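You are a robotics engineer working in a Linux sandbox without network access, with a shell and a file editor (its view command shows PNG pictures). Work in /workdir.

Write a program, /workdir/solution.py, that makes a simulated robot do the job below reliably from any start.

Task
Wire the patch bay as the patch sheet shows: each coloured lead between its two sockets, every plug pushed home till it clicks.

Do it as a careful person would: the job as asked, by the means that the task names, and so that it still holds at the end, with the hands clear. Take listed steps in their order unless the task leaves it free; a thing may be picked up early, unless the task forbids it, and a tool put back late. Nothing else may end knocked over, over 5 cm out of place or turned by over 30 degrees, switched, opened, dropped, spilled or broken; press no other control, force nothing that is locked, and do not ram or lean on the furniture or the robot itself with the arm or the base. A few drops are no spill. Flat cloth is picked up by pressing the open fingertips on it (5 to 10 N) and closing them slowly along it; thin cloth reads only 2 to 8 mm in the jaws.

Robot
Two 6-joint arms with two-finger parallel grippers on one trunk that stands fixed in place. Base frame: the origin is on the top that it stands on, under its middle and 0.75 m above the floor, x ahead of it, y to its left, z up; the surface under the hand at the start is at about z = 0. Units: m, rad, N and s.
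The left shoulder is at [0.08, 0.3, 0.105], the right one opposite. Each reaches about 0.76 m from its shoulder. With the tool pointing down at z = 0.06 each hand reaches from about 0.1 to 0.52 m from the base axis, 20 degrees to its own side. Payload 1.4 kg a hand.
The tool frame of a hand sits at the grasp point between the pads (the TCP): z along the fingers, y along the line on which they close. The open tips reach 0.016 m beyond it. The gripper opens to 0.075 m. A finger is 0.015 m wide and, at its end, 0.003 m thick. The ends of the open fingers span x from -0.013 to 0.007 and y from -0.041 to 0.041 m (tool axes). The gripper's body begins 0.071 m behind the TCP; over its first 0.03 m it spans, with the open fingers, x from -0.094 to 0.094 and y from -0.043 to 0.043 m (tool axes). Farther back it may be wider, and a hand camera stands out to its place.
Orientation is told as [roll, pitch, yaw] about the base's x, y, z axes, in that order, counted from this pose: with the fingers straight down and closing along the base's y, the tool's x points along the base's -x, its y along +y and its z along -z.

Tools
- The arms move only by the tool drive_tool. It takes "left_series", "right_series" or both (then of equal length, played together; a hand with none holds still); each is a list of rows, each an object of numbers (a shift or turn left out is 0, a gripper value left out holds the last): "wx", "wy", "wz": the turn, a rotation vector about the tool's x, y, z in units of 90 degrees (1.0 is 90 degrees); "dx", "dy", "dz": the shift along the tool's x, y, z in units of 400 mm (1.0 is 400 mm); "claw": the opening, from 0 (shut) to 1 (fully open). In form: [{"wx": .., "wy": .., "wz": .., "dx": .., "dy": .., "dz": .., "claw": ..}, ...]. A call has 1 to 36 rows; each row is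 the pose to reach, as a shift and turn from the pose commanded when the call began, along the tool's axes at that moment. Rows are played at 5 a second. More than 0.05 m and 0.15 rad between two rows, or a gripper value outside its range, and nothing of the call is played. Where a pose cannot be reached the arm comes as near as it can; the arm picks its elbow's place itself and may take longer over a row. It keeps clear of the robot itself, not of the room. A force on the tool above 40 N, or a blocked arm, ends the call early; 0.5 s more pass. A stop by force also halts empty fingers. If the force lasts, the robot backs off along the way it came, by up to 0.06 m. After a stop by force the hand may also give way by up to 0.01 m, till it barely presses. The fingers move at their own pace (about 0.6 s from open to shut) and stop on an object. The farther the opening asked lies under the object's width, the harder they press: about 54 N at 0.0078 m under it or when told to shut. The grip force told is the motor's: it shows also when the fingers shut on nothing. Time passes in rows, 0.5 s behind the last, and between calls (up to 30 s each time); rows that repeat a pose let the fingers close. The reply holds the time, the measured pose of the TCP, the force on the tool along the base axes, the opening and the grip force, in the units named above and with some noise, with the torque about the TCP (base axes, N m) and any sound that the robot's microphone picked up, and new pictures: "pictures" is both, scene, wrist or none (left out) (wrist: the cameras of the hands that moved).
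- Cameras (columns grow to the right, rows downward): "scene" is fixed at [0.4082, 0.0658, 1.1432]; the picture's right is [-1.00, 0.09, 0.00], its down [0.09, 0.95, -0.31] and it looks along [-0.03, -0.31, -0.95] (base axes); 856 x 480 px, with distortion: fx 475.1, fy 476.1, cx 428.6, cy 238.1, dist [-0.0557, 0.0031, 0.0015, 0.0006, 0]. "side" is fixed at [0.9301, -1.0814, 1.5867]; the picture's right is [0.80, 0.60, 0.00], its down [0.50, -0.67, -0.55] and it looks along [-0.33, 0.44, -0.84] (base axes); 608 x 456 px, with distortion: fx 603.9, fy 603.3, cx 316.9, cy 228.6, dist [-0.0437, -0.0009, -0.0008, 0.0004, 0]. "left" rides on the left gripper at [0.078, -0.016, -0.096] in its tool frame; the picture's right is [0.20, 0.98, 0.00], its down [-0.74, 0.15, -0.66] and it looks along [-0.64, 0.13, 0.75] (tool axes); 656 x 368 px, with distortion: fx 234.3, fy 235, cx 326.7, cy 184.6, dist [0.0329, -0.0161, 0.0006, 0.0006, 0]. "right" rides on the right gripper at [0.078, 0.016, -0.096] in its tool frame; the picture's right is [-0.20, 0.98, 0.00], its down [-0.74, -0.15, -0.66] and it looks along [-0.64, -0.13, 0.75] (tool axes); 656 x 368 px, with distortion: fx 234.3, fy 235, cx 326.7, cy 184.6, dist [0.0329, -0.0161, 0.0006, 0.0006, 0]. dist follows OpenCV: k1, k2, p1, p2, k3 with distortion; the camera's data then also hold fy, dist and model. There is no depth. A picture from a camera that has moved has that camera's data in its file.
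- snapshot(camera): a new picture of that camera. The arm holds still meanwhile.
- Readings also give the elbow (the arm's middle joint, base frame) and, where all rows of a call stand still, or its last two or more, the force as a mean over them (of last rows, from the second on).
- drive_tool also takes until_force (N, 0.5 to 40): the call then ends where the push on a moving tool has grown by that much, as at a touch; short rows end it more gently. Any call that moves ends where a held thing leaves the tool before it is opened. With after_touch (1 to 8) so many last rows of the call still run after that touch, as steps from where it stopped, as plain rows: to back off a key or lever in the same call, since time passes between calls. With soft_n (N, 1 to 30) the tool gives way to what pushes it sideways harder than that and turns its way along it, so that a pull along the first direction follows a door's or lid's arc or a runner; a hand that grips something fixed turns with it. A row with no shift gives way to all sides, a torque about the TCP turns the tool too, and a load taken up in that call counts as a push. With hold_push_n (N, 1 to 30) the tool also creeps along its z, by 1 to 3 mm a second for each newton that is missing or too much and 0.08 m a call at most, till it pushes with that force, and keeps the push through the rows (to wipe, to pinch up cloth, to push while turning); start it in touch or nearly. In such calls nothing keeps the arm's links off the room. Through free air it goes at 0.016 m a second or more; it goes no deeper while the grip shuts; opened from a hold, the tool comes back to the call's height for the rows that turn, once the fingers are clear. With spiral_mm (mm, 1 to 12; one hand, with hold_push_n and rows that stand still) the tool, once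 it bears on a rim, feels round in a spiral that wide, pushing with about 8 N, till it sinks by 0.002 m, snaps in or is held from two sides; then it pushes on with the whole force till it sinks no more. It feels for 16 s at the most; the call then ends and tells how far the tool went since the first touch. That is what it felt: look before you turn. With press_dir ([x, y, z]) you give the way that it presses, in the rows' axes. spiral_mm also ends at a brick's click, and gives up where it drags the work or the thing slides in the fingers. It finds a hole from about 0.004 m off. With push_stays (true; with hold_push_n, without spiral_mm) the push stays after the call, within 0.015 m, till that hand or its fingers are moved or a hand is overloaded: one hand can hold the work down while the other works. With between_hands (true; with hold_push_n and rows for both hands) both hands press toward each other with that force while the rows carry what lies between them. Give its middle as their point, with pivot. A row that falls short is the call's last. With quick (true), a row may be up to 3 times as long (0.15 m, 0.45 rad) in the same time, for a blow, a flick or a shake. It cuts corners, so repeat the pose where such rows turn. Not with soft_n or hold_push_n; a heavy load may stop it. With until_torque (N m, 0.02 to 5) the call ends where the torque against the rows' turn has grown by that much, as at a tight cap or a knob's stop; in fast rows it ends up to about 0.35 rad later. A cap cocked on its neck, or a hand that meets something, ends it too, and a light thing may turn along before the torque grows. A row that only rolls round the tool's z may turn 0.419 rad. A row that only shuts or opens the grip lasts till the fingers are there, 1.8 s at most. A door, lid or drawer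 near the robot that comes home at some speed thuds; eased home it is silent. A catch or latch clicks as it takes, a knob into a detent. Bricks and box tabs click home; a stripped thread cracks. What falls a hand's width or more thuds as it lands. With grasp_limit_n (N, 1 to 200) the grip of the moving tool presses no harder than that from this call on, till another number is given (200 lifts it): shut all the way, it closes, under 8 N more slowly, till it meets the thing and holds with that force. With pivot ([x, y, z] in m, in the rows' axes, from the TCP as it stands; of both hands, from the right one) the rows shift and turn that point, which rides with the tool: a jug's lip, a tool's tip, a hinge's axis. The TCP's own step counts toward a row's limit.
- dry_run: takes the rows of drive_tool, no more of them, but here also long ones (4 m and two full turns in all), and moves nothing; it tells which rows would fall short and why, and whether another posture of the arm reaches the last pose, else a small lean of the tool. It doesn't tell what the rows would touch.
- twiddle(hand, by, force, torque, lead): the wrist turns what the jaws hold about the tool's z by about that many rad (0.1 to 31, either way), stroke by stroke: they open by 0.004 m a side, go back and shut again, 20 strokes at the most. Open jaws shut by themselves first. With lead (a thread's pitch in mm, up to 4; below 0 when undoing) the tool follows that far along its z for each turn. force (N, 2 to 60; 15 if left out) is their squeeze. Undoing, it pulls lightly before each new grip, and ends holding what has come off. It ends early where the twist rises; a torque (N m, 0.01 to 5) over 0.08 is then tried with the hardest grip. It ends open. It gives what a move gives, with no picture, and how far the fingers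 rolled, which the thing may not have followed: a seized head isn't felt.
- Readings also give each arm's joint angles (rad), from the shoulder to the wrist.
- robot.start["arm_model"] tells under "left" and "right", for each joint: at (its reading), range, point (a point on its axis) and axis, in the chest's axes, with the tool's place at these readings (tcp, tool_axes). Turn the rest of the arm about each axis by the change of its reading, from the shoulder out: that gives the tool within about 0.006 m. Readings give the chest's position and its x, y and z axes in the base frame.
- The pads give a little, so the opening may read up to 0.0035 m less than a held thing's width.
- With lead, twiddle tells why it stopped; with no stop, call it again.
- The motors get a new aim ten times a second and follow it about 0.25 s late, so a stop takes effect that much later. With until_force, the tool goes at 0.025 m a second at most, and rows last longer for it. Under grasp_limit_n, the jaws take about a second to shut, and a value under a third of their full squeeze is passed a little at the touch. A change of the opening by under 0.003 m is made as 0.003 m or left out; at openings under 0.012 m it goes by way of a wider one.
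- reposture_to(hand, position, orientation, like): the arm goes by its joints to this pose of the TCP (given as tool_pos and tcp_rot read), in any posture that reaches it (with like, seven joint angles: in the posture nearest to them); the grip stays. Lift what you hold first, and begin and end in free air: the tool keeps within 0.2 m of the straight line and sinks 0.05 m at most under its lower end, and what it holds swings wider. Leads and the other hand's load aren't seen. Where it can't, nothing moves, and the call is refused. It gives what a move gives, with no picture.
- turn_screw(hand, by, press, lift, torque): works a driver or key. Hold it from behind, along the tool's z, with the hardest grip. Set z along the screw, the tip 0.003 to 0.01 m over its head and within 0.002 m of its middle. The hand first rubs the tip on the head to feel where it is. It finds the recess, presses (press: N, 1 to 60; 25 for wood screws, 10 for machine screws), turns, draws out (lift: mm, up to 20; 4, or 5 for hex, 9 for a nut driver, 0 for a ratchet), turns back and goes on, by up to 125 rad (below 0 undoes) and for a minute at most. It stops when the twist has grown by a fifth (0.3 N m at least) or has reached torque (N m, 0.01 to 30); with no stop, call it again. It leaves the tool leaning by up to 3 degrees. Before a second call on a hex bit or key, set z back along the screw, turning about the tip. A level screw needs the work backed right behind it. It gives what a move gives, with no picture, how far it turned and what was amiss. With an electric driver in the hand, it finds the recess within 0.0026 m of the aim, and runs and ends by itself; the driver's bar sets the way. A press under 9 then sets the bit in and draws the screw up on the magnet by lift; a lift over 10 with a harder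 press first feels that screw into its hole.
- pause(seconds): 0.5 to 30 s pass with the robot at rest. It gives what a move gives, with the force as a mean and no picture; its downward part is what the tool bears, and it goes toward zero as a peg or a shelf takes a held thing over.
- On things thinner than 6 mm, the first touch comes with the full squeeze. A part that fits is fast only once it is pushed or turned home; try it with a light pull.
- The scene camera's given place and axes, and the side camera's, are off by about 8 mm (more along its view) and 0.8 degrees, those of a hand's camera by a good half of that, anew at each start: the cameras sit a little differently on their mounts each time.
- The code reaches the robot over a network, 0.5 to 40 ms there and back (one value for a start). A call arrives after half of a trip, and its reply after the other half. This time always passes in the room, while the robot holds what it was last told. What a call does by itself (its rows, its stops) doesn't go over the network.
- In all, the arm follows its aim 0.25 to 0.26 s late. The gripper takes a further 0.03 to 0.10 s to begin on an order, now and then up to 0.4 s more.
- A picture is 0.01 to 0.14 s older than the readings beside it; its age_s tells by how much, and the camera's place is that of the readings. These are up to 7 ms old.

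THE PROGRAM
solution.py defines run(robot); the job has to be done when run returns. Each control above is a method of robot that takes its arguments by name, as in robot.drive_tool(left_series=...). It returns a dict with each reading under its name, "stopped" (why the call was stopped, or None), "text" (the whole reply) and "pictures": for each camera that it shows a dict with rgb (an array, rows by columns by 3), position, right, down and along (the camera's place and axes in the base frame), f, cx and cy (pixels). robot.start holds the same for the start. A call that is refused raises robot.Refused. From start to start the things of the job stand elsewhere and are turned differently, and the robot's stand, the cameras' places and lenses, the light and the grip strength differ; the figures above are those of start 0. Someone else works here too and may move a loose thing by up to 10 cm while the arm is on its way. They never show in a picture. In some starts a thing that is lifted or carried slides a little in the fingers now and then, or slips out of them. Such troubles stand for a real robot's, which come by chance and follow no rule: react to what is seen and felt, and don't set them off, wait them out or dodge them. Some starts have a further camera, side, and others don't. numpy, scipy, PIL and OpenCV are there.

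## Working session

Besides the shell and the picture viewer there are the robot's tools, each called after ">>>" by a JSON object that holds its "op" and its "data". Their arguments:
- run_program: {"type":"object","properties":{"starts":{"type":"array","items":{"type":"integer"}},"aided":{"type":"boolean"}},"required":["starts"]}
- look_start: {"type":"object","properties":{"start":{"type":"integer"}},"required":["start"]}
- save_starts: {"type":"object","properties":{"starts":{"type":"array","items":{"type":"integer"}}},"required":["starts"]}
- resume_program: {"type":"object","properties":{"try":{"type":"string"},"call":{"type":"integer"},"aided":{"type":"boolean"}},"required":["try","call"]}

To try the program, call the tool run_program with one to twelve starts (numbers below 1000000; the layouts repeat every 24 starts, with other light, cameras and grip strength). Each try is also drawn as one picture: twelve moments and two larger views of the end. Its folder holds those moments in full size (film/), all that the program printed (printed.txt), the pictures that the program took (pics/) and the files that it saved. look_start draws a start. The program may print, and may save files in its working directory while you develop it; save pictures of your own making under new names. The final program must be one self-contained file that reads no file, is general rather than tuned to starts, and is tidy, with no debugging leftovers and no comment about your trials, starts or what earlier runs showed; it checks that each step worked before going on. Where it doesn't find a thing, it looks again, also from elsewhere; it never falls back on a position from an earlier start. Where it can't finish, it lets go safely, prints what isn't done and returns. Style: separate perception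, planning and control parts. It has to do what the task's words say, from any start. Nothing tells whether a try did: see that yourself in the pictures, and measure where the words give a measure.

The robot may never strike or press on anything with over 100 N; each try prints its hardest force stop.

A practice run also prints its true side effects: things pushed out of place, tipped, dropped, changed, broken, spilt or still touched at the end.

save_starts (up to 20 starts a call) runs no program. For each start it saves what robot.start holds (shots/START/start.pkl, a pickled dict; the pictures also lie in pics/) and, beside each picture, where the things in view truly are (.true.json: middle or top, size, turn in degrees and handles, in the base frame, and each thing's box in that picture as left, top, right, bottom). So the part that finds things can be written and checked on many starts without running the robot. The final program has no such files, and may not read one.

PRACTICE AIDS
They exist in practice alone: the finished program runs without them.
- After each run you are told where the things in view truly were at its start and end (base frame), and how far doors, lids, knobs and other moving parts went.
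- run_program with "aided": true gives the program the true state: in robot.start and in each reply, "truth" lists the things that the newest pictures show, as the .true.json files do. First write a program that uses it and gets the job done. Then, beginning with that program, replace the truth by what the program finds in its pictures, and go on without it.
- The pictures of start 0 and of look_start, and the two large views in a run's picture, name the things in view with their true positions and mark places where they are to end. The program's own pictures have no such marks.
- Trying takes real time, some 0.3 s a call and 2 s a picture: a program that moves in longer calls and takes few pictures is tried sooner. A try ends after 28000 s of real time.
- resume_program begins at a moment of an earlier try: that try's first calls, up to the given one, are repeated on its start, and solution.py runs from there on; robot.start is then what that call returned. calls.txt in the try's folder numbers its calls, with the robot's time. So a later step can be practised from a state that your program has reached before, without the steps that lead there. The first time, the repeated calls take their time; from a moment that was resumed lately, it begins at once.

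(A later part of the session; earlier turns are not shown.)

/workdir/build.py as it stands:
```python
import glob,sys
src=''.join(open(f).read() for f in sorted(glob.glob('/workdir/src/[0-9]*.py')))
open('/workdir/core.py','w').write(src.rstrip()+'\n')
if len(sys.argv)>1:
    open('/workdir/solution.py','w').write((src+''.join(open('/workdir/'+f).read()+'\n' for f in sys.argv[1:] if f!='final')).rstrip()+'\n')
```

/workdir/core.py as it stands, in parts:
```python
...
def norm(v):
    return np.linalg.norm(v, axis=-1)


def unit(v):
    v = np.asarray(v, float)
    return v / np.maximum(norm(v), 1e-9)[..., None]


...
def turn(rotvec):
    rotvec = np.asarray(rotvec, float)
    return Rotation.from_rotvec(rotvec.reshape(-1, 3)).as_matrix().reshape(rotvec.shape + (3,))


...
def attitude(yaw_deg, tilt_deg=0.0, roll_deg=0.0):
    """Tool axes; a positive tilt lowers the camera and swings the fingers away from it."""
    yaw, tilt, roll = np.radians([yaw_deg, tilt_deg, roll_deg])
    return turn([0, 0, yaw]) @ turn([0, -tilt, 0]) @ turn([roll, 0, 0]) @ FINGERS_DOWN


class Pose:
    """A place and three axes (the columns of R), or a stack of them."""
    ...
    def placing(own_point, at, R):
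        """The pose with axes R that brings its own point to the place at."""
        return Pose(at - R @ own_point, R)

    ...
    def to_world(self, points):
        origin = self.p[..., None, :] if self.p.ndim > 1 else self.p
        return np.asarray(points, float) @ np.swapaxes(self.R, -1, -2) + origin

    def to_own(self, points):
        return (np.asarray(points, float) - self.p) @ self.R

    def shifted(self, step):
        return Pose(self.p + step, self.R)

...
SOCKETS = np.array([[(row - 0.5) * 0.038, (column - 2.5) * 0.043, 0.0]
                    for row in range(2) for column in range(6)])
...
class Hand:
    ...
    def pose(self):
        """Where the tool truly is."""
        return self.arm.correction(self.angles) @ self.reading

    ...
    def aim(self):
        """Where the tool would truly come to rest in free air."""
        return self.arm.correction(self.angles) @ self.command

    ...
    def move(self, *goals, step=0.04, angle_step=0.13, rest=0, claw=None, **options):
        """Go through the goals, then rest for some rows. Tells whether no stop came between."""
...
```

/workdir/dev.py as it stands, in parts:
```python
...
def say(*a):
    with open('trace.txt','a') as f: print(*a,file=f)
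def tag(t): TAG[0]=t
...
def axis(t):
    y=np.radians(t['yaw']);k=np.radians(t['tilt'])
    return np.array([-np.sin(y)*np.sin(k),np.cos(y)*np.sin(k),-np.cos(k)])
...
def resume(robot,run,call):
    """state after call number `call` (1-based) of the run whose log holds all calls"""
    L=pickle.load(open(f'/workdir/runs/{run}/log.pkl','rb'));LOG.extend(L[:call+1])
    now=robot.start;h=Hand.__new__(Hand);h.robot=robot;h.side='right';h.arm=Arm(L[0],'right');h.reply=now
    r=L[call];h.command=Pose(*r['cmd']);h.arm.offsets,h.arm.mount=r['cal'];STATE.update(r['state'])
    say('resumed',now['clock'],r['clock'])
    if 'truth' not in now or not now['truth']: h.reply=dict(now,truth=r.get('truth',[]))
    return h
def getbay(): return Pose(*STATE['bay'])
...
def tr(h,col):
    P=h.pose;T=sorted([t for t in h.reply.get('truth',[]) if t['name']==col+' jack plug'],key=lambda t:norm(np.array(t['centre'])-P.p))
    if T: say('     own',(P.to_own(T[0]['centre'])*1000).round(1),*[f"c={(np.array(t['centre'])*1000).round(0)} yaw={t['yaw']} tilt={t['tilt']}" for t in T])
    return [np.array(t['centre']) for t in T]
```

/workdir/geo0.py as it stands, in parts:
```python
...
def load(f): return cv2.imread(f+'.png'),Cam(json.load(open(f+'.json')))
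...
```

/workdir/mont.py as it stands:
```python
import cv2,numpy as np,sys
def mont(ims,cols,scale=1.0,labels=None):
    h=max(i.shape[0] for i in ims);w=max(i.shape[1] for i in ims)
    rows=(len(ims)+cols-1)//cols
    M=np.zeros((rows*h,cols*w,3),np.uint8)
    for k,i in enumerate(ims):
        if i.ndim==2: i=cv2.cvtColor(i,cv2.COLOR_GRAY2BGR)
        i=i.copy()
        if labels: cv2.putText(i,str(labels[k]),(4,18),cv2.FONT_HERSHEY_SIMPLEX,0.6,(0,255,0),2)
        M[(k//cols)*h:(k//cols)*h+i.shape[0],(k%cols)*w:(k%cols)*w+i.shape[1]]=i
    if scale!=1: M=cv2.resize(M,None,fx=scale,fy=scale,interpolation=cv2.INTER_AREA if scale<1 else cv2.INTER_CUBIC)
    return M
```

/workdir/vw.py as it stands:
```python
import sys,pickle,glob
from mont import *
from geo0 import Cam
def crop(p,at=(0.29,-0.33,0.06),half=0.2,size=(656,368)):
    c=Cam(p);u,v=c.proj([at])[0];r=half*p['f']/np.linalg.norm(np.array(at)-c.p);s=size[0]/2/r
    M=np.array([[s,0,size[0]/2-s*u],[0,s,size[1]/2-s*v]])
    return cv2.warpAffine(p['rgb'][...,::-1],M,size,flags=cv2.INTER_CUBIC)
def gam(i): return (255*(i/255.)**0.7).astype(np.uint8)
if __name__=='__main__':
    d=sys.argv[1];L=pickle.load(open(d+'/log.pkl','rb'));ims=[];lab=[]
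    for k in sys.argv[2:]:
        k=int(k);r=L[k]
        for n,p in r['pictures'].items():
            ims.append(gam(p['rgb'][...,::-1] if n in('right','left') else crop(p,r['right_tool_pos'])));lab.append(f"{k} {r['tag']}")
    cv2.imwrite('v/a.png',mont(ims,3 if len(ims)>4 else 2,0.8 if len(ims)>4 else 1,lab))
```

View /workdir/v/a.png

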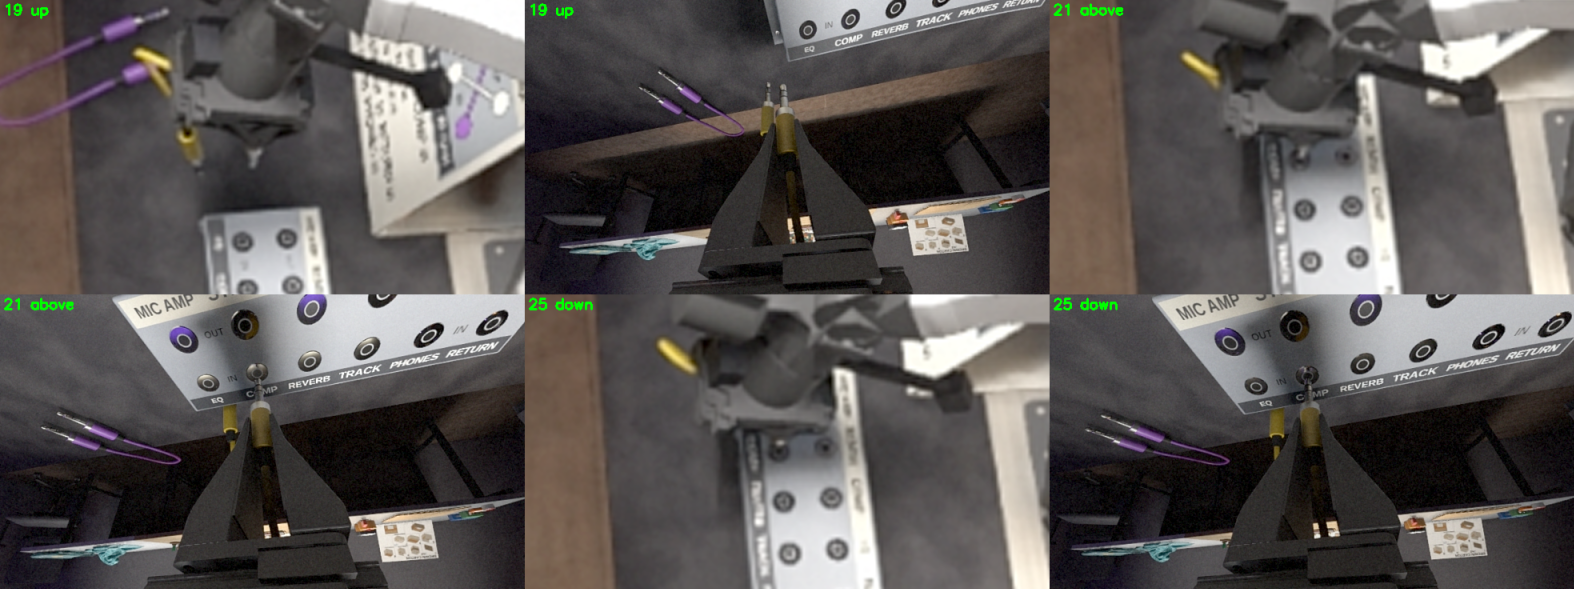

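```bash
cd /workdir; cat > vz.py <<'EOF'
import sys,pickle
from mont import *
def gam(i): return (255*(i/255.)**0.7).astype(np.uint8)
d=sys.argv[1];L=pickle.load(open(d+'/log.pkl','rb'));ims=[];lab=[]
for k in sys.argv[2:]:
    r=L[int(k)];p=r['pictures']['right']
    ims.append(cv2.resize(gam(p['rgb'][60:190,275:375,::-1]),None,fx=4,fy=4,interpolation=cv2.INTER_CUBIC));lab.append(f"{k} {r['tag']}")
cv2.imwrite('v/a.png',mont(ims,4,1,lab))
EOF
python3 vz.py runs/008_start0 21 22 23 25
```

```text
(no output)
```

View /workdir/v/a.png

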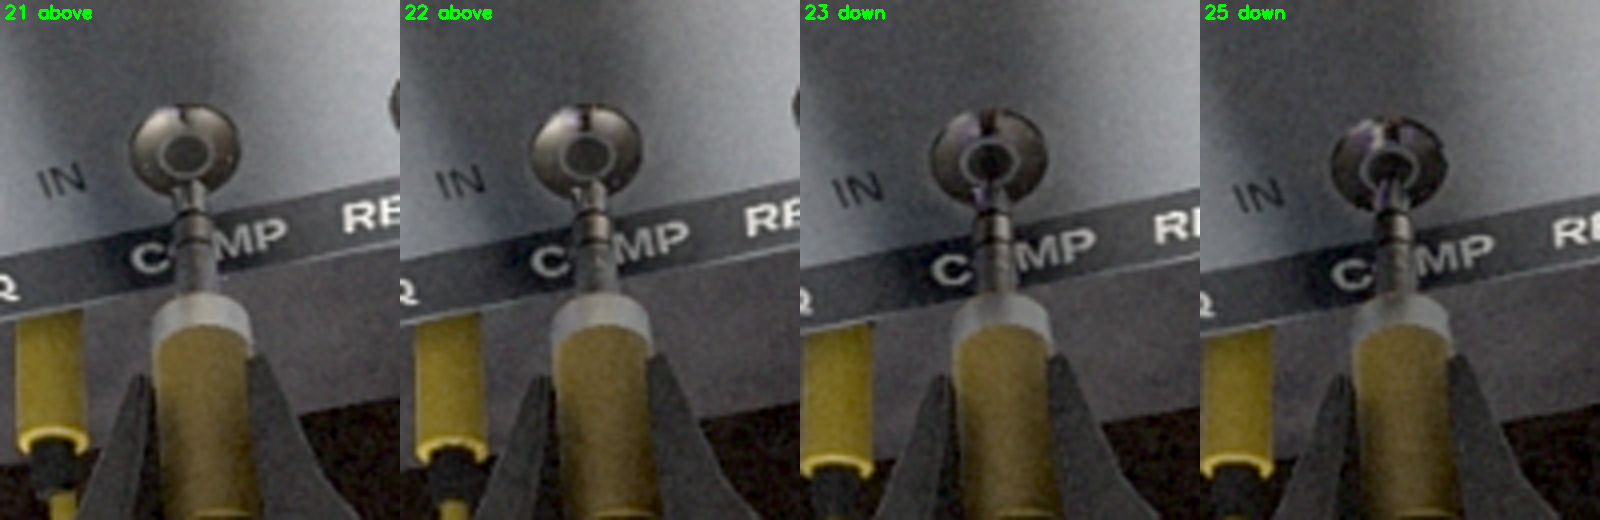

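```bash
cd /workdir; cat > e7.py <<'EOF'
def main(robot):
    h=resume(robot,'008_start0',23);bay=getbay()
    z0=h.pose.p[2];A=h.aim
    for k in range(1,6):
        B=A.shifted([-0.001*k,-0.0003*k,0])
        tag('lift');h.move(B.shifted([0,0,0.005]),rest=1)
        tag('down');ok=h.move(B.shifted([0,0,-0.010]),step=0.003,pictures='wrist');tr(h,'yellow')
        if h.pose.p[2]<z0-0.004: break
    for k in range(8):
        tag('push');h.move(h.aim.shifted([0,0,-0.006]),step=0.003,rest=1,pictures='wrist');tr(h,'yellow')
        if 'click' in h.reply['text']: break
    h.move(h.aim.shifted([0,0,-0.004]),step=0.003,rest=1,pictures='wrist');tr(h,'yellow')
    tag('relax');h.move(h.pose,rest=1)
    h.move(claw=0.4,rest=2,pictures='wrist');tr(h,'yellow')
    tag('leave');h.move(h.aim@Pose([0,0,-0.05]),step=0.02,pictures='both');tr(h,'yellow')
    h.move(Pose(h.aim.p+[0,0,0.09],attitude(0,25)),step=0.02,pictures='both');tr(h,'yellow')
    h.move(Pose([0.33,-0.25,0.25],attitude(60,25)),pictures='both');tr(h,'yellow')
    h.move(Pose([0.33,-0.29,0.15],attitude(-70+0,25)),pictures='both') if 0 else None
    robot.snapshot(camera='side')
EOF
python3 build.py dev.py e7.py
```

```text
(no output)
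```

>>> {"op": "resume_program", "data": {"try": "008_start0", "call": 23, "aided": true}}

```text
start 0: the program ran to its end; ended at 68 s after 21 calls; force stops 0; side effects: none; picture: runs/009_start0/film.png
truly, at the start (base frame, m): purple patch lead middle [0.471, -0.582, 0.0]; purple jack plug middle [0.386, -0.638, 0.007], turned 109.0 degrees; purple jack plug middle [0.37, -0.593, 0.007], turned 109.0 degrees; yellow patch lead middle [0.346, -0.536, 0.004]; yellow jack plug middle [0.245, -0.524, 0.007], turned 69.0 degrees; yellow jack plug middle [0.262, -0.479, 0.007], turned 70.0 degrees; white patch lead middle [0.282, -0.039, 0.004]; white jack plug middle [0.205, -0.106, 0.007], turned 118.0 degrees; white jack plug middle [0.183, -0.064, 0.007], turned 118.0 degrees; blue patch lead middle [0.397, 0.014, 0.004]; blue jack plug middle [0.295, 0.008, 0.007], turned 80.0 degrees; blue jack plug middle [0.304, 0.055, 0.007], turned 79.0 degrees; orange patch lead middle [0.285, 0.09, 0.004]; orange jack plug middle [0.183, 0.075, 0.007], turned 83.0 degrees; orange jack plug middle [0.189, 0.122, 0.007], turned 83.0 degrees; patch sheet middle [0.11, -0.58, 0.107], turned 89.0 degrees
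truly, at the end (base frame, m): purple patch lead middle [0.471, -0.582, 0.0]; purple jack plug middle [0.386, -0.638, 0.007], turned 109.0 degrees; purple jack plug middle [0.37, -0.593, 0.007], turned 109.0 degrees; yellow patch lead middle [0.324, -0.39, 0.142]; yellow jack plug middle [0.35, -0.403, 0.037], turned 102.0 degrees; yellow jack plug middle [0.309, -0.355, 0.054], turned 99.0 degrees; white patch lead middle [0.282, -0.039, 0.004]; white jack plug middle [0.205, -0.106, 0.007], turned 118.0 degrees; white jack plug middle [0.183, -0.064, 0.007], turned 118.0 degrees; blue patch lead middle [0.397, 0.014, 0.004]; blue jack plug middle [0.295, 0.008, 0.007], turned 80.0 degrees; blue jack plug middle [0.304, 0.055, 0.007], turned 79.0 degrees; orange patch lead middle [0.285, 0.09, 0.004]; orange jack plug middle [0.183, 0.075, 0.007], turned 83.0 degrees; orange jack plug middle [0.189, 0.122, 0.007], turned 83.0 degrees; burnt valve middle [0.2, 0.48, 0.044], turned 90.0 degrees
```

```bash
cd /workdir; cat runs/009_start0/trace.txt; python3 vw.py runs/009_start0 41 42 43; ls runs/009_start0/pics | tail -3
```

```text
resumed 39.9 39.9
24 [lift] t=40.9 p=[ 309.3 -356.8  107.5] [-0.1 17.7  0.2] e=[-1.2  1.  -2.9] [ 0.1  0.4 -0. ] F=[-0.4, 0.1, -1.9] w=0.0127 g=54.7 
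25 [down] t=42.7 p=[ 309.9 -357.2  104.8] [-0.1 18.4 -0. ] e=[-0.4  0.6  9.4] [-0.  -0.3 -0.1] F=[-0.3, 1.6, 11.5] w=0.0127 g=54.0 
     own [ 3.6  1.2 20.7] c=[ 313. -356.   84.] yaw=99.0 tilt=1 c=[ 351. -395.   38.] yaw=137.0 tilt=12
26 [lift] t=43.7 p=[ 307.1 -356.   108.5] [ 0.1 17.8  0.2] e=[-2.4  2.1 -1.9] [0.1 0.3 0.1] F=[-1.7, 0.4, -1.1] w=0.0127 g=54.2 
27 [down] t=45.4 p=[ 309.  -357.1  104.8] [ 0.1 18.7 -0. ] e=[-0.3  1.   9.4] [-0.  -0.6  0. ] F=[-0.2, 0.8, 9.1] w=0.0127 g=53.8 
     own [ 3.8  1.1 20.7] c=[ 312. -356.   84.] yaw=99.0 tilt=1 c=[ 351. -394.   38.] yaw=137.0 tilt=12
28 [lift] t=46.4 p=[ 304.6 -356.2  108.8] [-0.1 17.7  0.2] e=[-3.9  2.2 -1.6] [ 0.1  0.4 -0. ] F=[-0.7, 0.3, -1.1] w=0.0127 g=54.4 
29 [down] t=48.1 p=[ 306.4 -356.7   95.7] [-0.2 17.6  0.3] e=[-2.1  1.8  0.3] [ 0.3  0.5 -0.1] F=[-0.6, 0.9, 0.5] w=0.0127 g=54.1 
     own [ 4.1  1.6 21.5] c=[ 309. -355.   74.] yaw=99.0 tilt=1 c=[ 349. -399.   38.] yaw=138.0 tilt=14
30 [push] t=49.5 p=[ 306.2 -356.3   93.7] [-0.1 17.7  0.3] e=[-2.3  2.1  4.3] [0.2 0.4 0. ] F=[-0.5, 0.8, 5.0] w=0.0127 g=54.1 
     own [ 3.9  1.2 21.5] c=[ 309. -355.   72.] yaw=99.0 tilt=1 c=[ 349. -400.   37.] yaw=138.0 tilt=15
31 [push] t=50.9 p=[ 306.  -356.1   87.8] [ 0.1 17.8  0.3] e=[-2.6  2.3  4.3] [0.2 0.4 0.1] F=[-1.4, 0.6, 5.2] w=0.0127 g=54.4 
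     own [ 3.8  1.  21.7] c=[ 309. -355.   66.] yaw=99.0 tilt=1 c=[ 348. -400.   38.] yaw=110.0 tilt=15
32 [push] t=52.2 p=[ 306.1 -356.    86.9] [ 0.1 17.8  0.3] e=[-2.5  2.3  9.4] [0.2 0.4 0.1] F=[-0.4, -0.4, 8.1] w=0.0127 g=54.4 
     own [ 3.9  0.9 21.7] c=[ 309. -355.   65.] yaw=99.0 tilt=1 c=[ 348. -400.   38.] yaw=110.0 tilt=15
33 [push] t=53.6 p=[ 305.4 -356.4   85.3] [-0.1 18.4  0.1] e=[-3.1  1.9 13.7] [ 0.1 -0.2 -0. ] F=[-1.7, 1.8, 12.0] w=0.0127 g=53.7 
     own [ 4.3  1.3 21. ] c=[ 308. -355.   64.] yaw=99.0 tilt=1 c=[ 348. -400.   37.] yaw=110.0 tilt=15
34 [push] t=54.9 p=[ 305.6 -356.4   81.4] [-0.2 18.7  0.1] e=[-2.9  1.9 15.7] [ 0.1 -0.5 -0.1] F=[-2.5, 1.1, 12.9] w=0.0127 g=53.9 
     own [ 4.5  1.3 21.1] c=[ 308. -355.   60.] yaw=99.0 tilt=1 c=[ 348. -401.   37.] yaw=110.0 tilt=17
35 [push] t=56.1 p=[ 305.5 -356.5   74.7] [-0.1 18.8  0.1] e=[-2.8  1.8 14.9] [ 0.1 -0.6 -0.1] F=[-3.3, 0.5, 14.1] w=0.0127 g=54.2 heard: snap
     own [ 3.4  1.5 20.7] c=[ 309. -355.   54.] yaw=99.0 tilt=1 c=[ 348. -404.   37.] yaw=111.0 tilt=20
36 [push] t=57.2 p=[ 305.6 -356.7   74.5] [-0.1 18.8  0.1] e=[-2.5  1.6 20.6] [ 0.1 -0.6 -0.1] F=[-4.1, 0.9, 19.3] w=0.0127 g=54.5 
     own [ 3.4  1.7 20.5] c=[ 309. -355.   54.] yaw=99.0 tilt=1 c=[ 348. -404.   37.] yaw=111.0 tilt=20
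37 [push] t=58.4 p=[ 305.5 -356.3   73.1] [-0.  19.1  0.1] e=[-2.4  2.  25.1] [ 0.1 -0.9 -0. ] F=[-4.4, 1.2, 22.4] w=0.0127 g=53.3 
     own [ 3.   1.3 19.2] c=[ 309. -355.   54.] yaw=99.0 tilt=1 c=[ 348. -404.   36.] yaw=111.0 tilt=20
38 [push] t=59.5 p=[ 305.3 -356.8   71.8] [-0.2 19.2  0.1] e=[-2.3  1.6 27.7] [ 0.2 -1.  -0.2] F=[-4.9, 2.3, 24.0] w=0.0127 g=53.9 
     own [ 2.4  1.8 18. ] c=[ 309. -355.   54.] yaw=99.0 tilt=1 c=[ 348. -404.   36.] yaw=111.0 tilt=20
39 [relax] t=60.5 p=[ 305.5 -356.7   74.9] [-0.2 19.8  0.2] e=[0.3 0.1 3.1] [ 0.1 -0.6  0. ] F=[-1.1, 2.3, 4.5] w=0.0127 g=54.1 
40 [relax] t=62.3 p=[ 305.6 -356.5   75.2] [-0.2 19.9  0.2] e=[0.4 0.3 3.4] [ 0.1 -0.7  0.1] F=[0.4, 0.2, 0.1] w=0.0298 g=0.1 
     own [ 4.   1.4 21.1] c=[ 309. -355.   54.] yaw=99.0 tilt=0 c=[ 348. -399.   38.] yaw=110.0 tilt=15
41 [leave] t=63.4 p=[ 283.5 -356.   113.4] [-0.5 17.9  0.5] e=[-5.6  0.9 -5.7] [ 0.4  1.3 -0.1] F=[0.2, 1.0, -1.8] w=0.0298 g=0.0 
     own [-6.   0.7 64.4] c=[ 309. -355.   54.] yaw=99.0 tilt=0 c=[ 363. -403.   46.] yaw=125.0 tilt=4
42 [leave] t=65.0 p=[ 288.5 -356.2  208.4] [-0.1 24.9  0.1] e=[-0.6  0.6 -0.7] [ 0.1  0.1 -0.1] F=[-2.1, 0.3, -2.6] w=0.0298 g=0.1 
     own [ 46.4   1.1 148.6] c=[ 309. -355.   54.] yaw=99.0 tilt=1 c=[ 350. -403.   37.] yaw=102.0 tilt=18
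43 [leave] t=67.5 p=[ 329.  -250.8  246.5] [59.8 26.  -1.6] e=[-1.  -1.3 -2.2] [-0.   0.1 -0.2] F=[-2.2, -0.1, -2.6] w=0.0298 g=0.1 
     own [174.3 -31.4 130.2] c=[ 309. -355.   54.] yaw=99.0 tilt=1 c=[ 350. -403.   37.] yaw=102.0 tilt=18
056_scene.png
057_side.json
057_side.png
```

View /workdir/v/a.png

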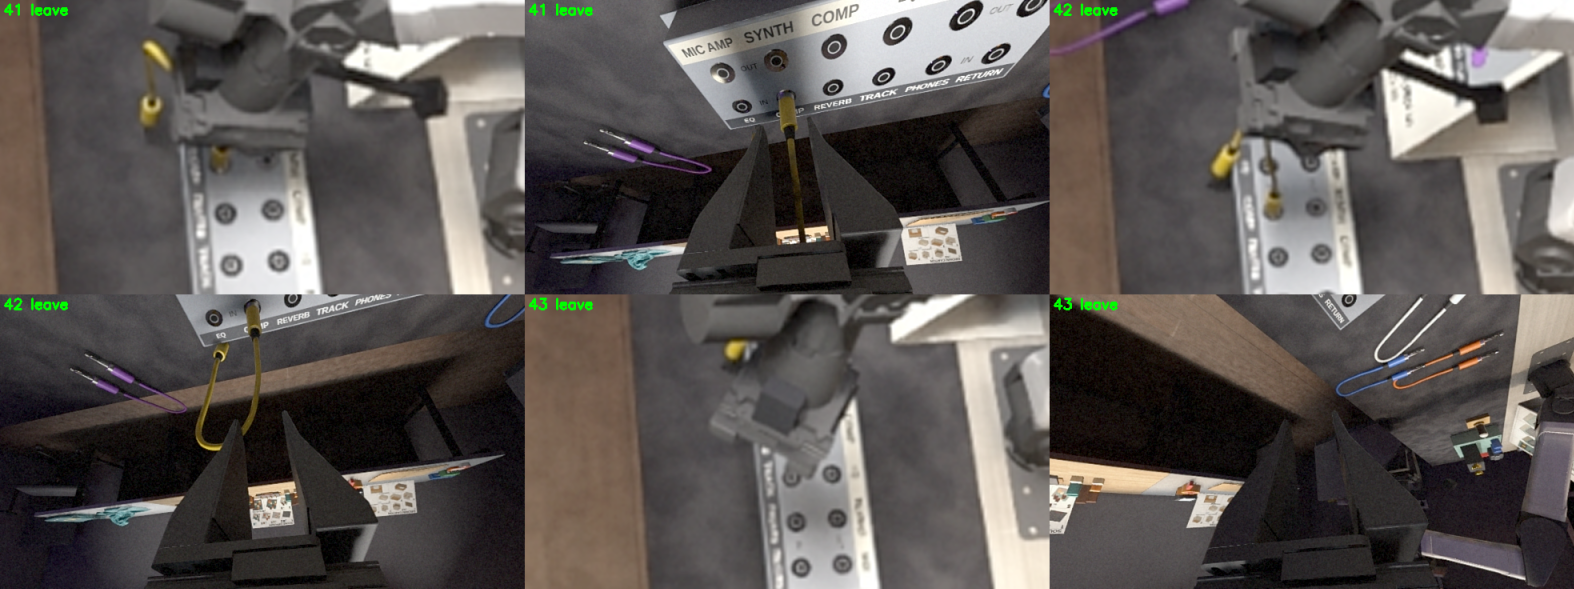

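```bash
cd /workdir; python3 -c "
import cv2,json,pickle,numpy as np
from vw import *
j=json.load(open('runs/009_start0/pics/057_side.json'));j['rgb']=cv2.imread('runs/009_start0/pics/057_side.png')[...,::-1]
cv2.imwrite('v/a.png',gam(crop(j,(0.32,-0.38,0.1),0.22,(900,700))))
L=pickle.load(open('runs/009_start0/log.pkl','rb'))
for t in L[-1]['truth']+L[-2]['truth']:
    if 'yellow' in t['name']: print(t)
"
```

```text
{'name': 'yellow patch lead', 'centre': [0.324, -0.39, 0.142], 'corners': [[0.31, -0.355, 0.091], [0.328, -0.42, 0.173], [0.339, -0.406, 0.073], [0.314, -0.356, 0.127]], 'top_z': 0.193}
{'name': 'yellow jack plug', 'centre': [0.35, -0.403, 0.037], 'size': [0.014, 0.014, 0.077], 'yaw': 102.0, 'tilt': 18, 'foot_top_z': [-0.002, 0.076]}
{'name': 'yellow jack plug', 'centre': [0.309, -0.355, 0.054], 'size': [0.014, 0.014, 0.077], 'yaw': 99.0, 'tilt': 1, 'foot_top_z': [0.015, 0.092]}
{'name': 'yellow patch lead', 'centre': [0.324, -0.39, 0.142], 'corners': [[0.31, -0.355, 0.091], [0.328, -0.42, 0.173], [0.339, -0.406, 0.073], [0.314, -0.356, 0.127]], 'top_z': 0.193}
{'name': 'yellow jack plug', 'centre': [0.35, -0.403, 0.037], 'size': [0.014, 0.014, 0.077], 'yaw': 102.0, 'tilt': 18, 'foot_top_z': [-0.002, 0.076]}
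{'name': 'yellow jack plug', 'centre': [0.309, -0.355, 0.054], 'size': [0.014, 0.014, 0.077], 'yaw': 99.0, 'tilt': 1, 'foot_top_z': [0.015, 0.092]}
```

View /workdir/v/a.png

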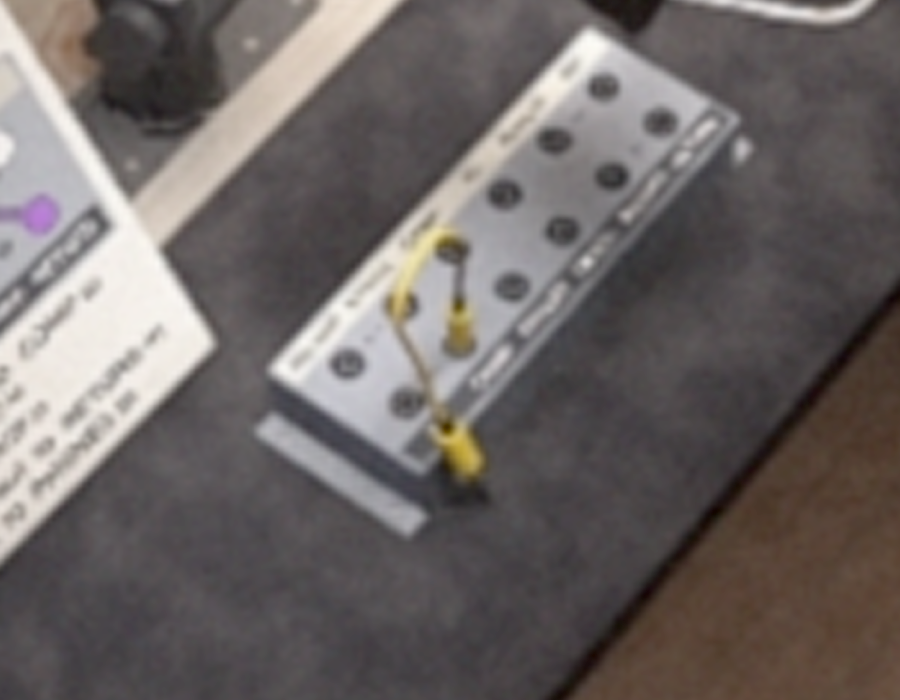

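```bash
cd /workdir; cat >> dev.py <<'EOF'
def true_plugs(r,col):
    out=[];T=r.get('truth',[])
    K=[np.array(t['corners']) for t in T if t['name']==col+' patch lead']
    for t in T:
        if t['name']!=col+' jack plug': continue
        c=np.array(t['centre']);d=axis(t)
        if K:
            k=K[0][np.argmin(abs(norm(K[0]-c)-0.0385))]
            if abs(norm(k-c)-0.0385)<0.003:
                e=unit(c-k);tl=np.radians(t['tilt']);d=np.append(unit(e[:2])*np.sin(tl),-np.cos(tl)) if norm(e[:2])>1e-6 else e
        out.append((c,d))
    return out
def tp(h,col):
    P=h.pose;L=sorted(true_plugs(h.reply,col),key=lambda t:norm(t[0]-P.p))
    if L:
        c,d=L[0];do=P.R.T@d
        say('     own',(P.to_own(c)*1000).round(1),'theta',np.degrees(np.arctan2(do[0],do[2])).round(0),'dy',do[1].round(2),'tip',((c+.0385*d)*1000).round(0),*[f"| c={(a*1000).round(0)} d={b.round(2)}" for a,b in L])
    return L
def around(d,yaw,theta):
    """tool axes with d at theta from z in the x-z plane, camera azimuth near that of yaw"""
    y=attitude(yaw)[:,1];y=unit(y-(y@d)*d);x=np.cross(y,d)
    return np.column_stack([x,y,d])@turn([0,-np.radians(theta),0])
EOF
cat > e8.py <<'EOF'
def main(robot):
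    h=resume(robot,'009_start0',42);bay=getbay();bay=Pose([0.290,-0.2905,0.045])
    c,d=min(true_plugs(h.reply,'yellow'),key=lambda t:t[0][2]);say(c,d)
    R=around(d,70,48);g=c-0.015*d;P=np.array([-0.002,0,0.009])
    G=Pose.placing(P,g,R)
    tag('over');h.move(Pose([0.33,-0.38,0.26],attitude(30,35)),Pose([0.35,-0.5,0.23],attitude(70,35)),claw=0.55,pictures='wrist');tp(h,'yellow')
    h.move(G@Pose([0,0,-0.10]),pictures='both');tp(h,'yellow')
    h.move(G@Pose([0,0,-0.04]),step=0.02,pictures='wrist');tp(h,'yellow')
    h.move(G,step=0.01,rest=1,pictures='wrist');tp(h,'yellow')
    tag('grip');h.move(claw=0,rest=3,grasp_limit_n=200,pictures='wrist');tp(h,'yellow')
    tag('lift');h.move(h.aim.shifted([0.005,0,0.065]),step=0.02,pictures='wrist');c,d=tp(h,'yellow')[0]
    tip=h.pose.to_own(c+0.0385*d);do=h.pose.R.T@d;th=np.degrees(np.arctan2(do[0],do[2]))
    R=attitude(-5,th);s=bay.to_world(SOCKETS[0])
    tag('above');h.move(Pose.placing(tip,s+[0,0,0.02],R),step=0.02,rest=1,pictures='both');c,d=tp(h,'yellow')[0]
    h.move(h.aim.shifted(s+[0,0,0.005]-c-0.0385*d),step=0.02,rest=1,pictures='wrist');c,d=tp(h,'yellow')[0]
    for k in range(4):
        e=s-c-0.0385*d;e[2]=0;A=h.aim.shifted(e)
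        if k: h.move(A.shifted([0,0,0.016]),rest=1);A=A.shifted([0,0,0.016])
        tag('down');h.move(A.shifted([0,0,-0.016 if k else -0.012]),step=0.004,pictures='wrist');c,d=tp(h,'yellow')[0]
        if c[2]<0.081: break
    for k in range(5):
        tag('push');h.move(h.aim.shifted([0,0,-0.012]),step=0.004,rest=1,pictures='wrist');tp(h,'yellow')
        if 'snap' in h.reply['text']: break
    tag('relax');h.move(h.pose,rest=1)
    h.move(claw=0.4,rest=2,pictures='wrist');tp(h,'yellow')
    tag('leave');h.move(h.aim@Pose([0,0,-0.05]),step=0.02,pictures='both');tp(h,'yellow')
    h.move(Pose(h.aim.p+[0.02,0,0.12],attitude(0,35)),step=0.02,pictures='both');tp(h,'yellow')
    robot.snapshot(camera='side')
EOF
python3 build.py dev.py e8.py
```

```text
(no output)
```

>>> {"op": "resume_program", "data": {"try": "009_start0", "call": 42, "aided": true}}

```text
start 0: the program ran to its end; ended at 93 s after 19 calls; force stops 1, the hardest at 40 N; side effects: none; picture: runs/010_start0/film.png
truly, at the start (base frame, m): purple patch lead middle [0.471, -0.582, 0.0]; purple jack plug middle [0.386, -0.638, 0.007], turned 109.0 degrees; purple jack plug middle [0.37, -0.593, 0.007], turned 109.0 degrees; yellow patch lead middle [0.346, -0.536, 0.004]; yellow jack plug middle [0.245, -0.524, 0.007], turned 69.0 degrees; yellow jack plug middle [0.262, -0.479, 0.007], turned 70.0 degrees; white patch lead middle [0.282, -0.039, 0.004]; white jack plug middle [0.205, -0.106, 0.007], turned 118.0 degrees; white jack plug middle [0.183, -0.064, 0.007], turned 118.0 degrees; blue patch lead middle [0.397, 0.014, 0.004]; blue jack plug middle [0.295, 0.008, 0.007], turned 80.0 degrees; blue jack plug middle [0.304, 0.055, 0.007], turned 79.0 degrees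; orange patch lead middle [0.285, 0.09, 0.004]; orange jack plug middle [0.183, 0.075, 0.007], turned 83.0 degrees; orange jack plug middle [0.189, 0.122, 0.007], turned 83.0 degrees; patch sheet middle [0.11, -0.58, 0.107], turned 89.0 degrees
truly, at the end (base frame, m): purple patch lead middle [0.471, -0.582, 0.0]; purple jack plug middle [0.386, -0.638, 0.007], turned 109.0 degrees; purple jack plug middle [0.37, -0.593, 0.007], turned 109.0 degrees; yellow patch lead middle [0.29, -0.409, 0.13]; yellow jack plug middle [0.28, -0.344, 0.067], turned 91.0 degrees; yellow jack plug middle [0.309, -0.355, 0.055], turned 99.0 degrees; white patch lead middle [0.282, -0.039, 0.004]; white jack plug middle [0.205, -0.106, 0.007], turned 118.0 degrees; white jack plug middle [0.183, -0.064, 0.007], turned 118.0 degrees; blue patch lead middle [0.397, 0.014, 0.004]; blue jack plug middle [0.295, 0.008, 0.007], turned 80.0 degrees; blue jack plug middle [0.304, 0.055, 0.007], turned 79.0 degrees; orange patch lead middle [0.285, 0.09, 0.004]; orange jack plug middle [0.183, 0.075, 0.007], turned 83.0 degrees; orange jack plug middle [0.189, 0.122, 0.007], turned 83.0 degrees; patch sheet middle [0.081, -0.608, 0.107], turned 99.0 degrees
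```

```bash
cd /workdir; cat runs/010_start0/trace.txt; python3 vw.py runs/010_start0 43 44 45 46 47 49 50
```

```text
resumed 65.0 65.0
[ 0.35  -0.403  0.037] [ 0.2981  0.0813 -0.9511]
43 [over] t=67.8 p=[ 351.2 -494.6  219.5] [ 69.5  28.3 -18.8] e=[-0.9  0.6 -0.5] [ 0.2  0.2 -0. ] F=[-1.6, 3.1, -3.9] w=0.0409 g=0.2 
     own [ 11.3  96.4 179.7] theta 17.0 dy 0.06 tip [ 361. -400.    0.] | c=[ 350. -403.   37.] d=[ 0.3   0.08 -0.95] | c=[ 309. -355.   54.] d=[-0.02  0.   -1.  ]
44 [over] t=69.4 p=[ 303.4 -481.   104. ] [ 63.9  47.4 -13.9] e=[-1.2 -0.4 -0.1] [-0.2  0.4  0.3] F=[1.0, -1.3, 0.9] w=0.0409 g=0.0 
     own [-12.   19.6 110.5] theta 34.0 dy -0.03 tip [ 361. -400.    0.] | c=[ 350. -403.   37.] d=[ 0.3   0.08 -0.95] | c=[ 309. -355.   54.] d=[-0.02  0.   -1.  ]
45 [over] t=70.6 p=[ 326.4 -440.1   71.3] [ 73.1  50.8 -18.8] e=[-1.8 -2.5 -2.7] [-0.1  0.3 -0.3] F=[0.6, -0.9, 0.5] w=0.0409 g=0.1 
     own [-0.2  6.4 55.4] theta 39.0 dy -0.01 tip [ 361. -400.    0.] | c=[ 350. -403.   37.] d=[ 0.3   0.08 -0.95] | c=[ 309. -355.   54.] d=[-0.02  0.   -1.  ]
46 [over] t=72.2 p=[ 339.1 -425.4   66. ] [ 78.4  51.  -22.7] e=[ -4.5 -16.   11.6] [-2.3  0.2 -2.4] F=[-7.6, -7.3, 10.8] w=0.0407 g=0.0 
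     own [ 7.3  8.6 36.5] theta 41.0 dy 0.02 tip [ 361. -400.    0.] | c=[ 350. -403.   37.] d=[ 0.3   0.08 -0.95] | c=[ 309. -355.   54.] d=[-0.02  0.   -1.  ]
47 [grip] t=72.9 p=[ 338.7 -422.7   65.5] [ 78.2  51.7 -21.9] e=[ -5.  -13.3  11.2] [-1.5  0.6 -2. ] F=[0.1, 0.3, -0.8] w=0.0308 g=54.3 stops so far: 1, the hardest at 40 N | STOP 1 (right hand): the force on the tool passed its limit at 40 N (the readings are from after the stop); the commanded pose is now the measured one
     own [ 7.1  7.9 36.6] theta 59.0 dy 0.53 tip [ 338. -397.    1.] | c=[ 350. -400.   37.] d=[-0.31  0.08 -0.95] | c=[ 309. -355.   54.] d=[ 0.  0. -1.]
48 [lift] t=74.3 p=[ 331.6 -419.7  107.3] [ 74.4  49.9 -14.9] e=[-17.4  -9.7 -11.6] [-2.2  5.3 -0.2] F=[-1.5, 3.3, -9.9] w=0.0308 g=54.2 stops so far: 1, the hardest at 40 N
     own [ 5.8 12.9 39.7] theta 51.0 dy 0.35 tip [ 330. -389.   38.] | c=[ 337. -392.   76.] d=[-0.17  0.08 -0.98] | c=[ 309. -355.   54.] d=[-0.02  0.03 -1.  ]
49 [above] t=77.0 p=[ 218.9 -394.9  100.7] [-7.5 41.8  7.6] e=[-23.2  28.  -30. ] [6.4 8.7 3. ] F=[10.8, 5.9, -12.7] w=0.03 g=53.9 stops so far: 1, the hardest at 40 N
     own [-30.3  19.3  59.2] theta 35.0 dy 0.38 tip [ 287. -358.   45.] | c=[ 282. -376.   79.] d=[ 0.14  0.46 -0.87] | c=[ 308. -356.   54.] d=[-0.05 -0.01 -1.  ]
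50 [above] t=78.5 p=[ 194.8 -394.3   93.8] [-13.7  37.4  18.5] e=[-32.2  69.1 -41.9] [15.7 11.7  4.2] F=[18.7, 22.6, -24.9] w=0.03 g=54.1 stops so far: 1, the hardest at 40 N
     own [-44.   19.   65.4] theta 79.0 dy -0.43 tip [ 248. -381.   46.] | c=[ 271. -373.   76.] d=[-0.59 -0.22 -0.78] | c=[ 308. -356.   55.] d=[-0.07 -0.01 -1.  ]
51 [down] t=80.6 p=[ 216.9 -411.9   87.3] [-13.8  38.5  18.2] e=[-34.8  68.  -38.3] [15.4 11.2  3.7] F=[9.0, 18.7, -15.4] w=0.0298 g=54.4 stops so far: 1, the hardest at 40 N
     own [-29.1  41.1  53. ] theta 80.0 dy -0.34 tip [ 251. -374.   46.] | c=[ 275. -369.   76.] d=[-0.62 -0.13 -0.78] | c=[ 308. -356.   55.] d=[-0.07 -0.01 -1.  ]
52 [push] t=82.0 p=[ 221.5 -417.    82.4] [-13.1  40.3  17. ] e=[-31.9  62.6 -33.1] [14.2 10.2  3.5] F=[8.6, 16.8, -11.9] w=0.0296 g=53.9 stops so far: 1, the hardest at 40 N
     own [-25.5  48.8  47.7] theta 84.0 dy -0.27 tip [ 249. -370.   46.] | c=[ 274. -367.   75.] d=[-0.65 -0.09 -0.75] | c=[ 308. -356.   55.] d=[-0.07 -0.01 -1.  ]
53 [push] t=83.3 p=[ 227.  -422.6   76.1] [-12.3  42.6  15.6] e=[-28.   56.9 -29.1] [12.8  8.7  3.3] F=[7.9, 15.2, -11.1] w=0.0296 g=54.2 stops so far: 1, the hardest at 40 N
     own [-23.5  56.1  42.6] theta 90.0 dy -0.25 tip [ 248. -370.   46.] | c=[ 275. -366.   73.] d=[-0.7  -0.09 -0.71] | c=[ 308. -356.   55.] d=[-0.07 -0.01 -1.  ]
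54 [push] t=84.7 p=[ 231.5 -429.1   70.5] [-10.7  44.4  13.3] e=[-24.9  50.2 -24.3] [10.8  7.7  3.1] F=[7.5, 13.7, -9.0] w=0.0298 g=54.1 stops so far: 1, the hardest at 40 N
     own [-24.   63.5  36.9] theta 94.0 dy -0.23 tip [ 248. -370.   46.] | c=[ 276. -366.   72.] d=[-0.74 -0.1  -0.67] | c=[ 308. -356.   55.] d=[ 0.03  0.06 -1.  ]
55 [push] t=86.0 p=[ 236.  -434.3   64.9] [-9.5 46.5 11.7] e=[-21.6  44.8 -19.3] [9.5 6.3 3. ] F=[6.6, 12.7, -7.1] w=0.03 g=53.8 stops so far: 1, the hardest at 40 N
     own [-23.8  69.   32.3] theta 100.0 dy -0.23 tip [ 247. -371.   46.] | c=[ 277. -366.   70.] d=[-0.78 -0.13 -0.62] | c=[ 308. -356.   55.] d=[ 0.03  0.06 -1.  ]
56 [push] t=87.4 p=[ 238.9 -438.    60.8] [-9.1 47.6 10.9] e=[-19.7  41.  -12.7] [8.9 5.5 2.8] F=[0.5, 13.3, 1.1] w=0.03 g=53.8 stops so far: 1, the hardest at 40 N
     own [-24.5  72.   30.3] theta 103.0 dy -0.26 tip [ 249. -374.   45.] | c=[ 279. -367.   68.] d=[-0.79 -0.18 -0.59] | c=[ 308. -356.   55.] d=[ 0.03  0.06 -1.  ]
57 [relax] t=88.6 p=[ 228.  -424.7   61.8] [-10.8  45.1  14.5] e=[-11.   13.6   1.1] [3.  2.1 0.9] F=[3.0, 6.1, -5.1] w=0.0298 g=53.5 stops so far: 1, the hardest at 40 N
58 [relax] t=90.2 p=[ 230.9 -440.4   68.4] [-11.   47.3  11.2] e=[-7.8 -2.5  7.6] [ 0.3  0.3 -1.6] F=[-0.1, 1.3, -0.8] w=0.0298 g=0.1 stops so far: 1, the hardest at 40 N
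     own [-19.2  97.5  42.7] theta 49.0 dy 0.75 tip [ 281. -312.   45.] | c=[ 280. -344.   67.] d=[ 0.03  0.83 -0.56] | c=[ 309. -355.   55.] d=[ 0.  0. -1.]
59 [leave] t=91.4 p=[ 195.9 -447.4  105.1] [-10.2  47.3   9.5] e=[-5.4 -5.9 11.2] [-0.9  0.4 -2.1] F=[1.1, 3.1, -2.7] w=0.0298 g=0.0 stops so far: 1, the hardest at 40 N
     own [-15.8 102.9  91.6] theta 49.0 dy 0.76 tip [ 281. -312.   45.] | c=[ 280. -344.   67.] d=[ 0.03  0.83 -0.56] | c=[ 309. -355.   55.] d=[ 0.  0. -1.]
60 [leave] t=93.4 p=[ 217.6 -445.1  224.9] [-0.7 35.1 -2.2] e=[-3.3 -3.7 11.2] [-1.9 -0.1 -2. ] F=[-1.4, 0.0, -2.5] w=0.0298 g=0.0 stops so far: 1, the hardest at 40 N
     own [ 40.9 108.2 160.3] theta 35.0 dy 0.85 tip [ 281. -312.   45.] | c=[ 280. -344.   67.] d=[ 0.03  0.83 -0.56] | c=[ 309. -355.   55.] d=[ 0.  0. -1.]
```

View /workdir/v/a.png

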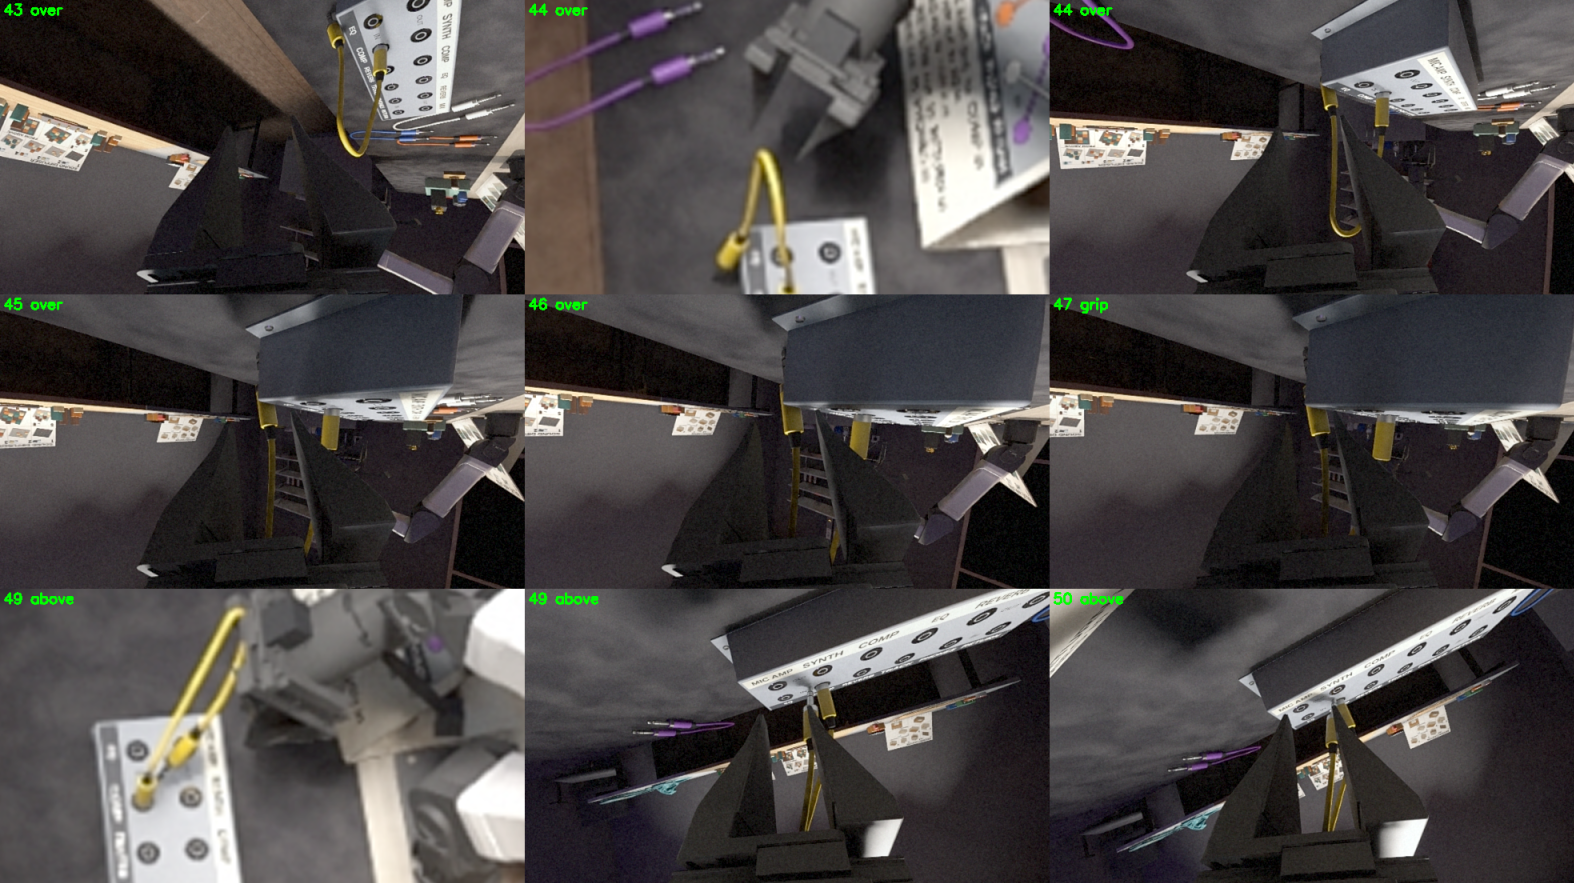

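```bash
cd /workdir; cat > e9.py <<'EOF'
def main(robot):
    h=resume(robot,'009_start0',42);bay=Pose([0.290,-0.2905,0.045])
    P=np.array([-0.002,0,0.009])
    for yaw,tilt in ((0,37),(0,5),(-20,55)):
        c,d=min(true_plugs(h.reply,'yellow'),key=lambda t:t[0][2]);say('=====',yaw,tilt,c,d)
        R=attitude(yaw,tilt);g=c-0.017*d
        G=Pose.placing(P,g,R)
        tag('over');h.move(Pose(G.p-0.16*R[:,2]*[0.6,0.6,1]+[0,0,0.0],attitude(yaw,max(tilt,20))),claw=0.38,pictures='wrist');tp(h,'yellow')
        for b in (0.09,0.05,0.02):
            h.move(G@Pose([0,0,-b]),step=0.02,pictures='wrist');tp(h,'yellow')
        h.move(G,step=0.01,rest=1,pictures='both');tp(h,'yellow')
        tag('grip');h.move(claw=0,rest=3,grasp_limit_n=12,pictures='wrist');tp(h,'yellow')
        h.move(claw=0.38,rest=1)
        tag('back');h.move(G@Pose([0,0,-0.09]),Pose(G.p-0.16*R[:,2]*[0.6,0.6,1],attitude(yaw,max(tilt,20))),step=0.02,pictures='wrist');tp(h,'yellow')
EOF
python3 build.py dev.py e9.py
```

```text
(no output)
```

>>> {"op": "resume_program", "data": {"try": "009_start0", "call": 42, "aided": true}}

```text
start 0: the program ran to its end; ended at 101 s after 24 calls; force stops 2, the hardest at 50 N; side effects: none; picture: runs/011_start0/film.png
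truly, at the start (base frame, m): purple patch lead middle [0.471, -0.582, 0.0]; purple jack plug middle [0.386, -0.638, 0.007], turned 109.0 degrees; purple jack plug middle [0.37, -0.593, 0.007], turned 109.0 degrees; yellow patch lead middle [0.346, -0.536, 0.004]; yellow jack plug middle [0.245, -0.524, 0.007], turned 69.0 degrees; yellow jack plug middle [0.262, -0.479, 0.007], turned 70.0 degrees; white patch lead middle [0.282, -0.039, 0.004]; white jack plug middle [0.205, -0.106, 0.007], turned 118.0 degrees; white jack plug middle [0.183, -0.064, 0.007], turned 118.0 degrees; blue patch lead middle [0.397, 0.014, 0.004]; blue jack plug middle [0.295, 0.008, 0.007], turned 80.0 degrees; blue jack plug middle [0.304, 0.055, 0.007], turned 79.0 degrees; orange patch lead middle [0.285, 0.09, 0.004]; orange jack plug middle [0.183, 0.075, 0.007], turned 83.0 degrees; orange jack plug middle [0.189, 0.122, 0.007], turned 83.0 degrees; patch sheet middle [0.11, -0.58, 0.107], turned 89.0 degrees
truly, at the end (base frame, m): purple patch lead middle [0.471, -0.582, 0.0]; purple jack plug middle [0.386, -0.638, 0.007], turned 109.0 degrees; purple jack plug middle [0.37, -0.593, 0.007], turned 109.0 degrees; yellow patch lead middle [0.403, -0.377, 0.053]; yellow jack plug middle [0.459, -0.409, -0.083], turned -176.0 degrees; yellow jack plug middle [0.309, -0.355, 0.054], turned 100.0 degrees; white patch lead middle [0.282, -0.039, 0.004]; white jack plug middle [0.205, -0.106, 0.007], turned 118.0 degrees; white jack plug middle [0.183, -0.064, 0.007], turned 118.0 degrees; blue patch lead middle [0.397, 0.014, 0.004]; blue jack plug middle [0.295, 0.008, 0.007], turned 80.0 degrees; blue jack plug middle [0.304, 0.055, 0.007], turned 79.0 degrees; orange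 patch lead middle [0.285, 0.09, 0.004]; orange jack plug middle [0.183, 0.075, 0.007], turned 83.0 degrees; orange jack plug middle [0.189, 0.122, 0.007], turned 83.0 degrees; burnt valve middle [0.2, 0.48, 0.044], turned 90.0 degrees
```

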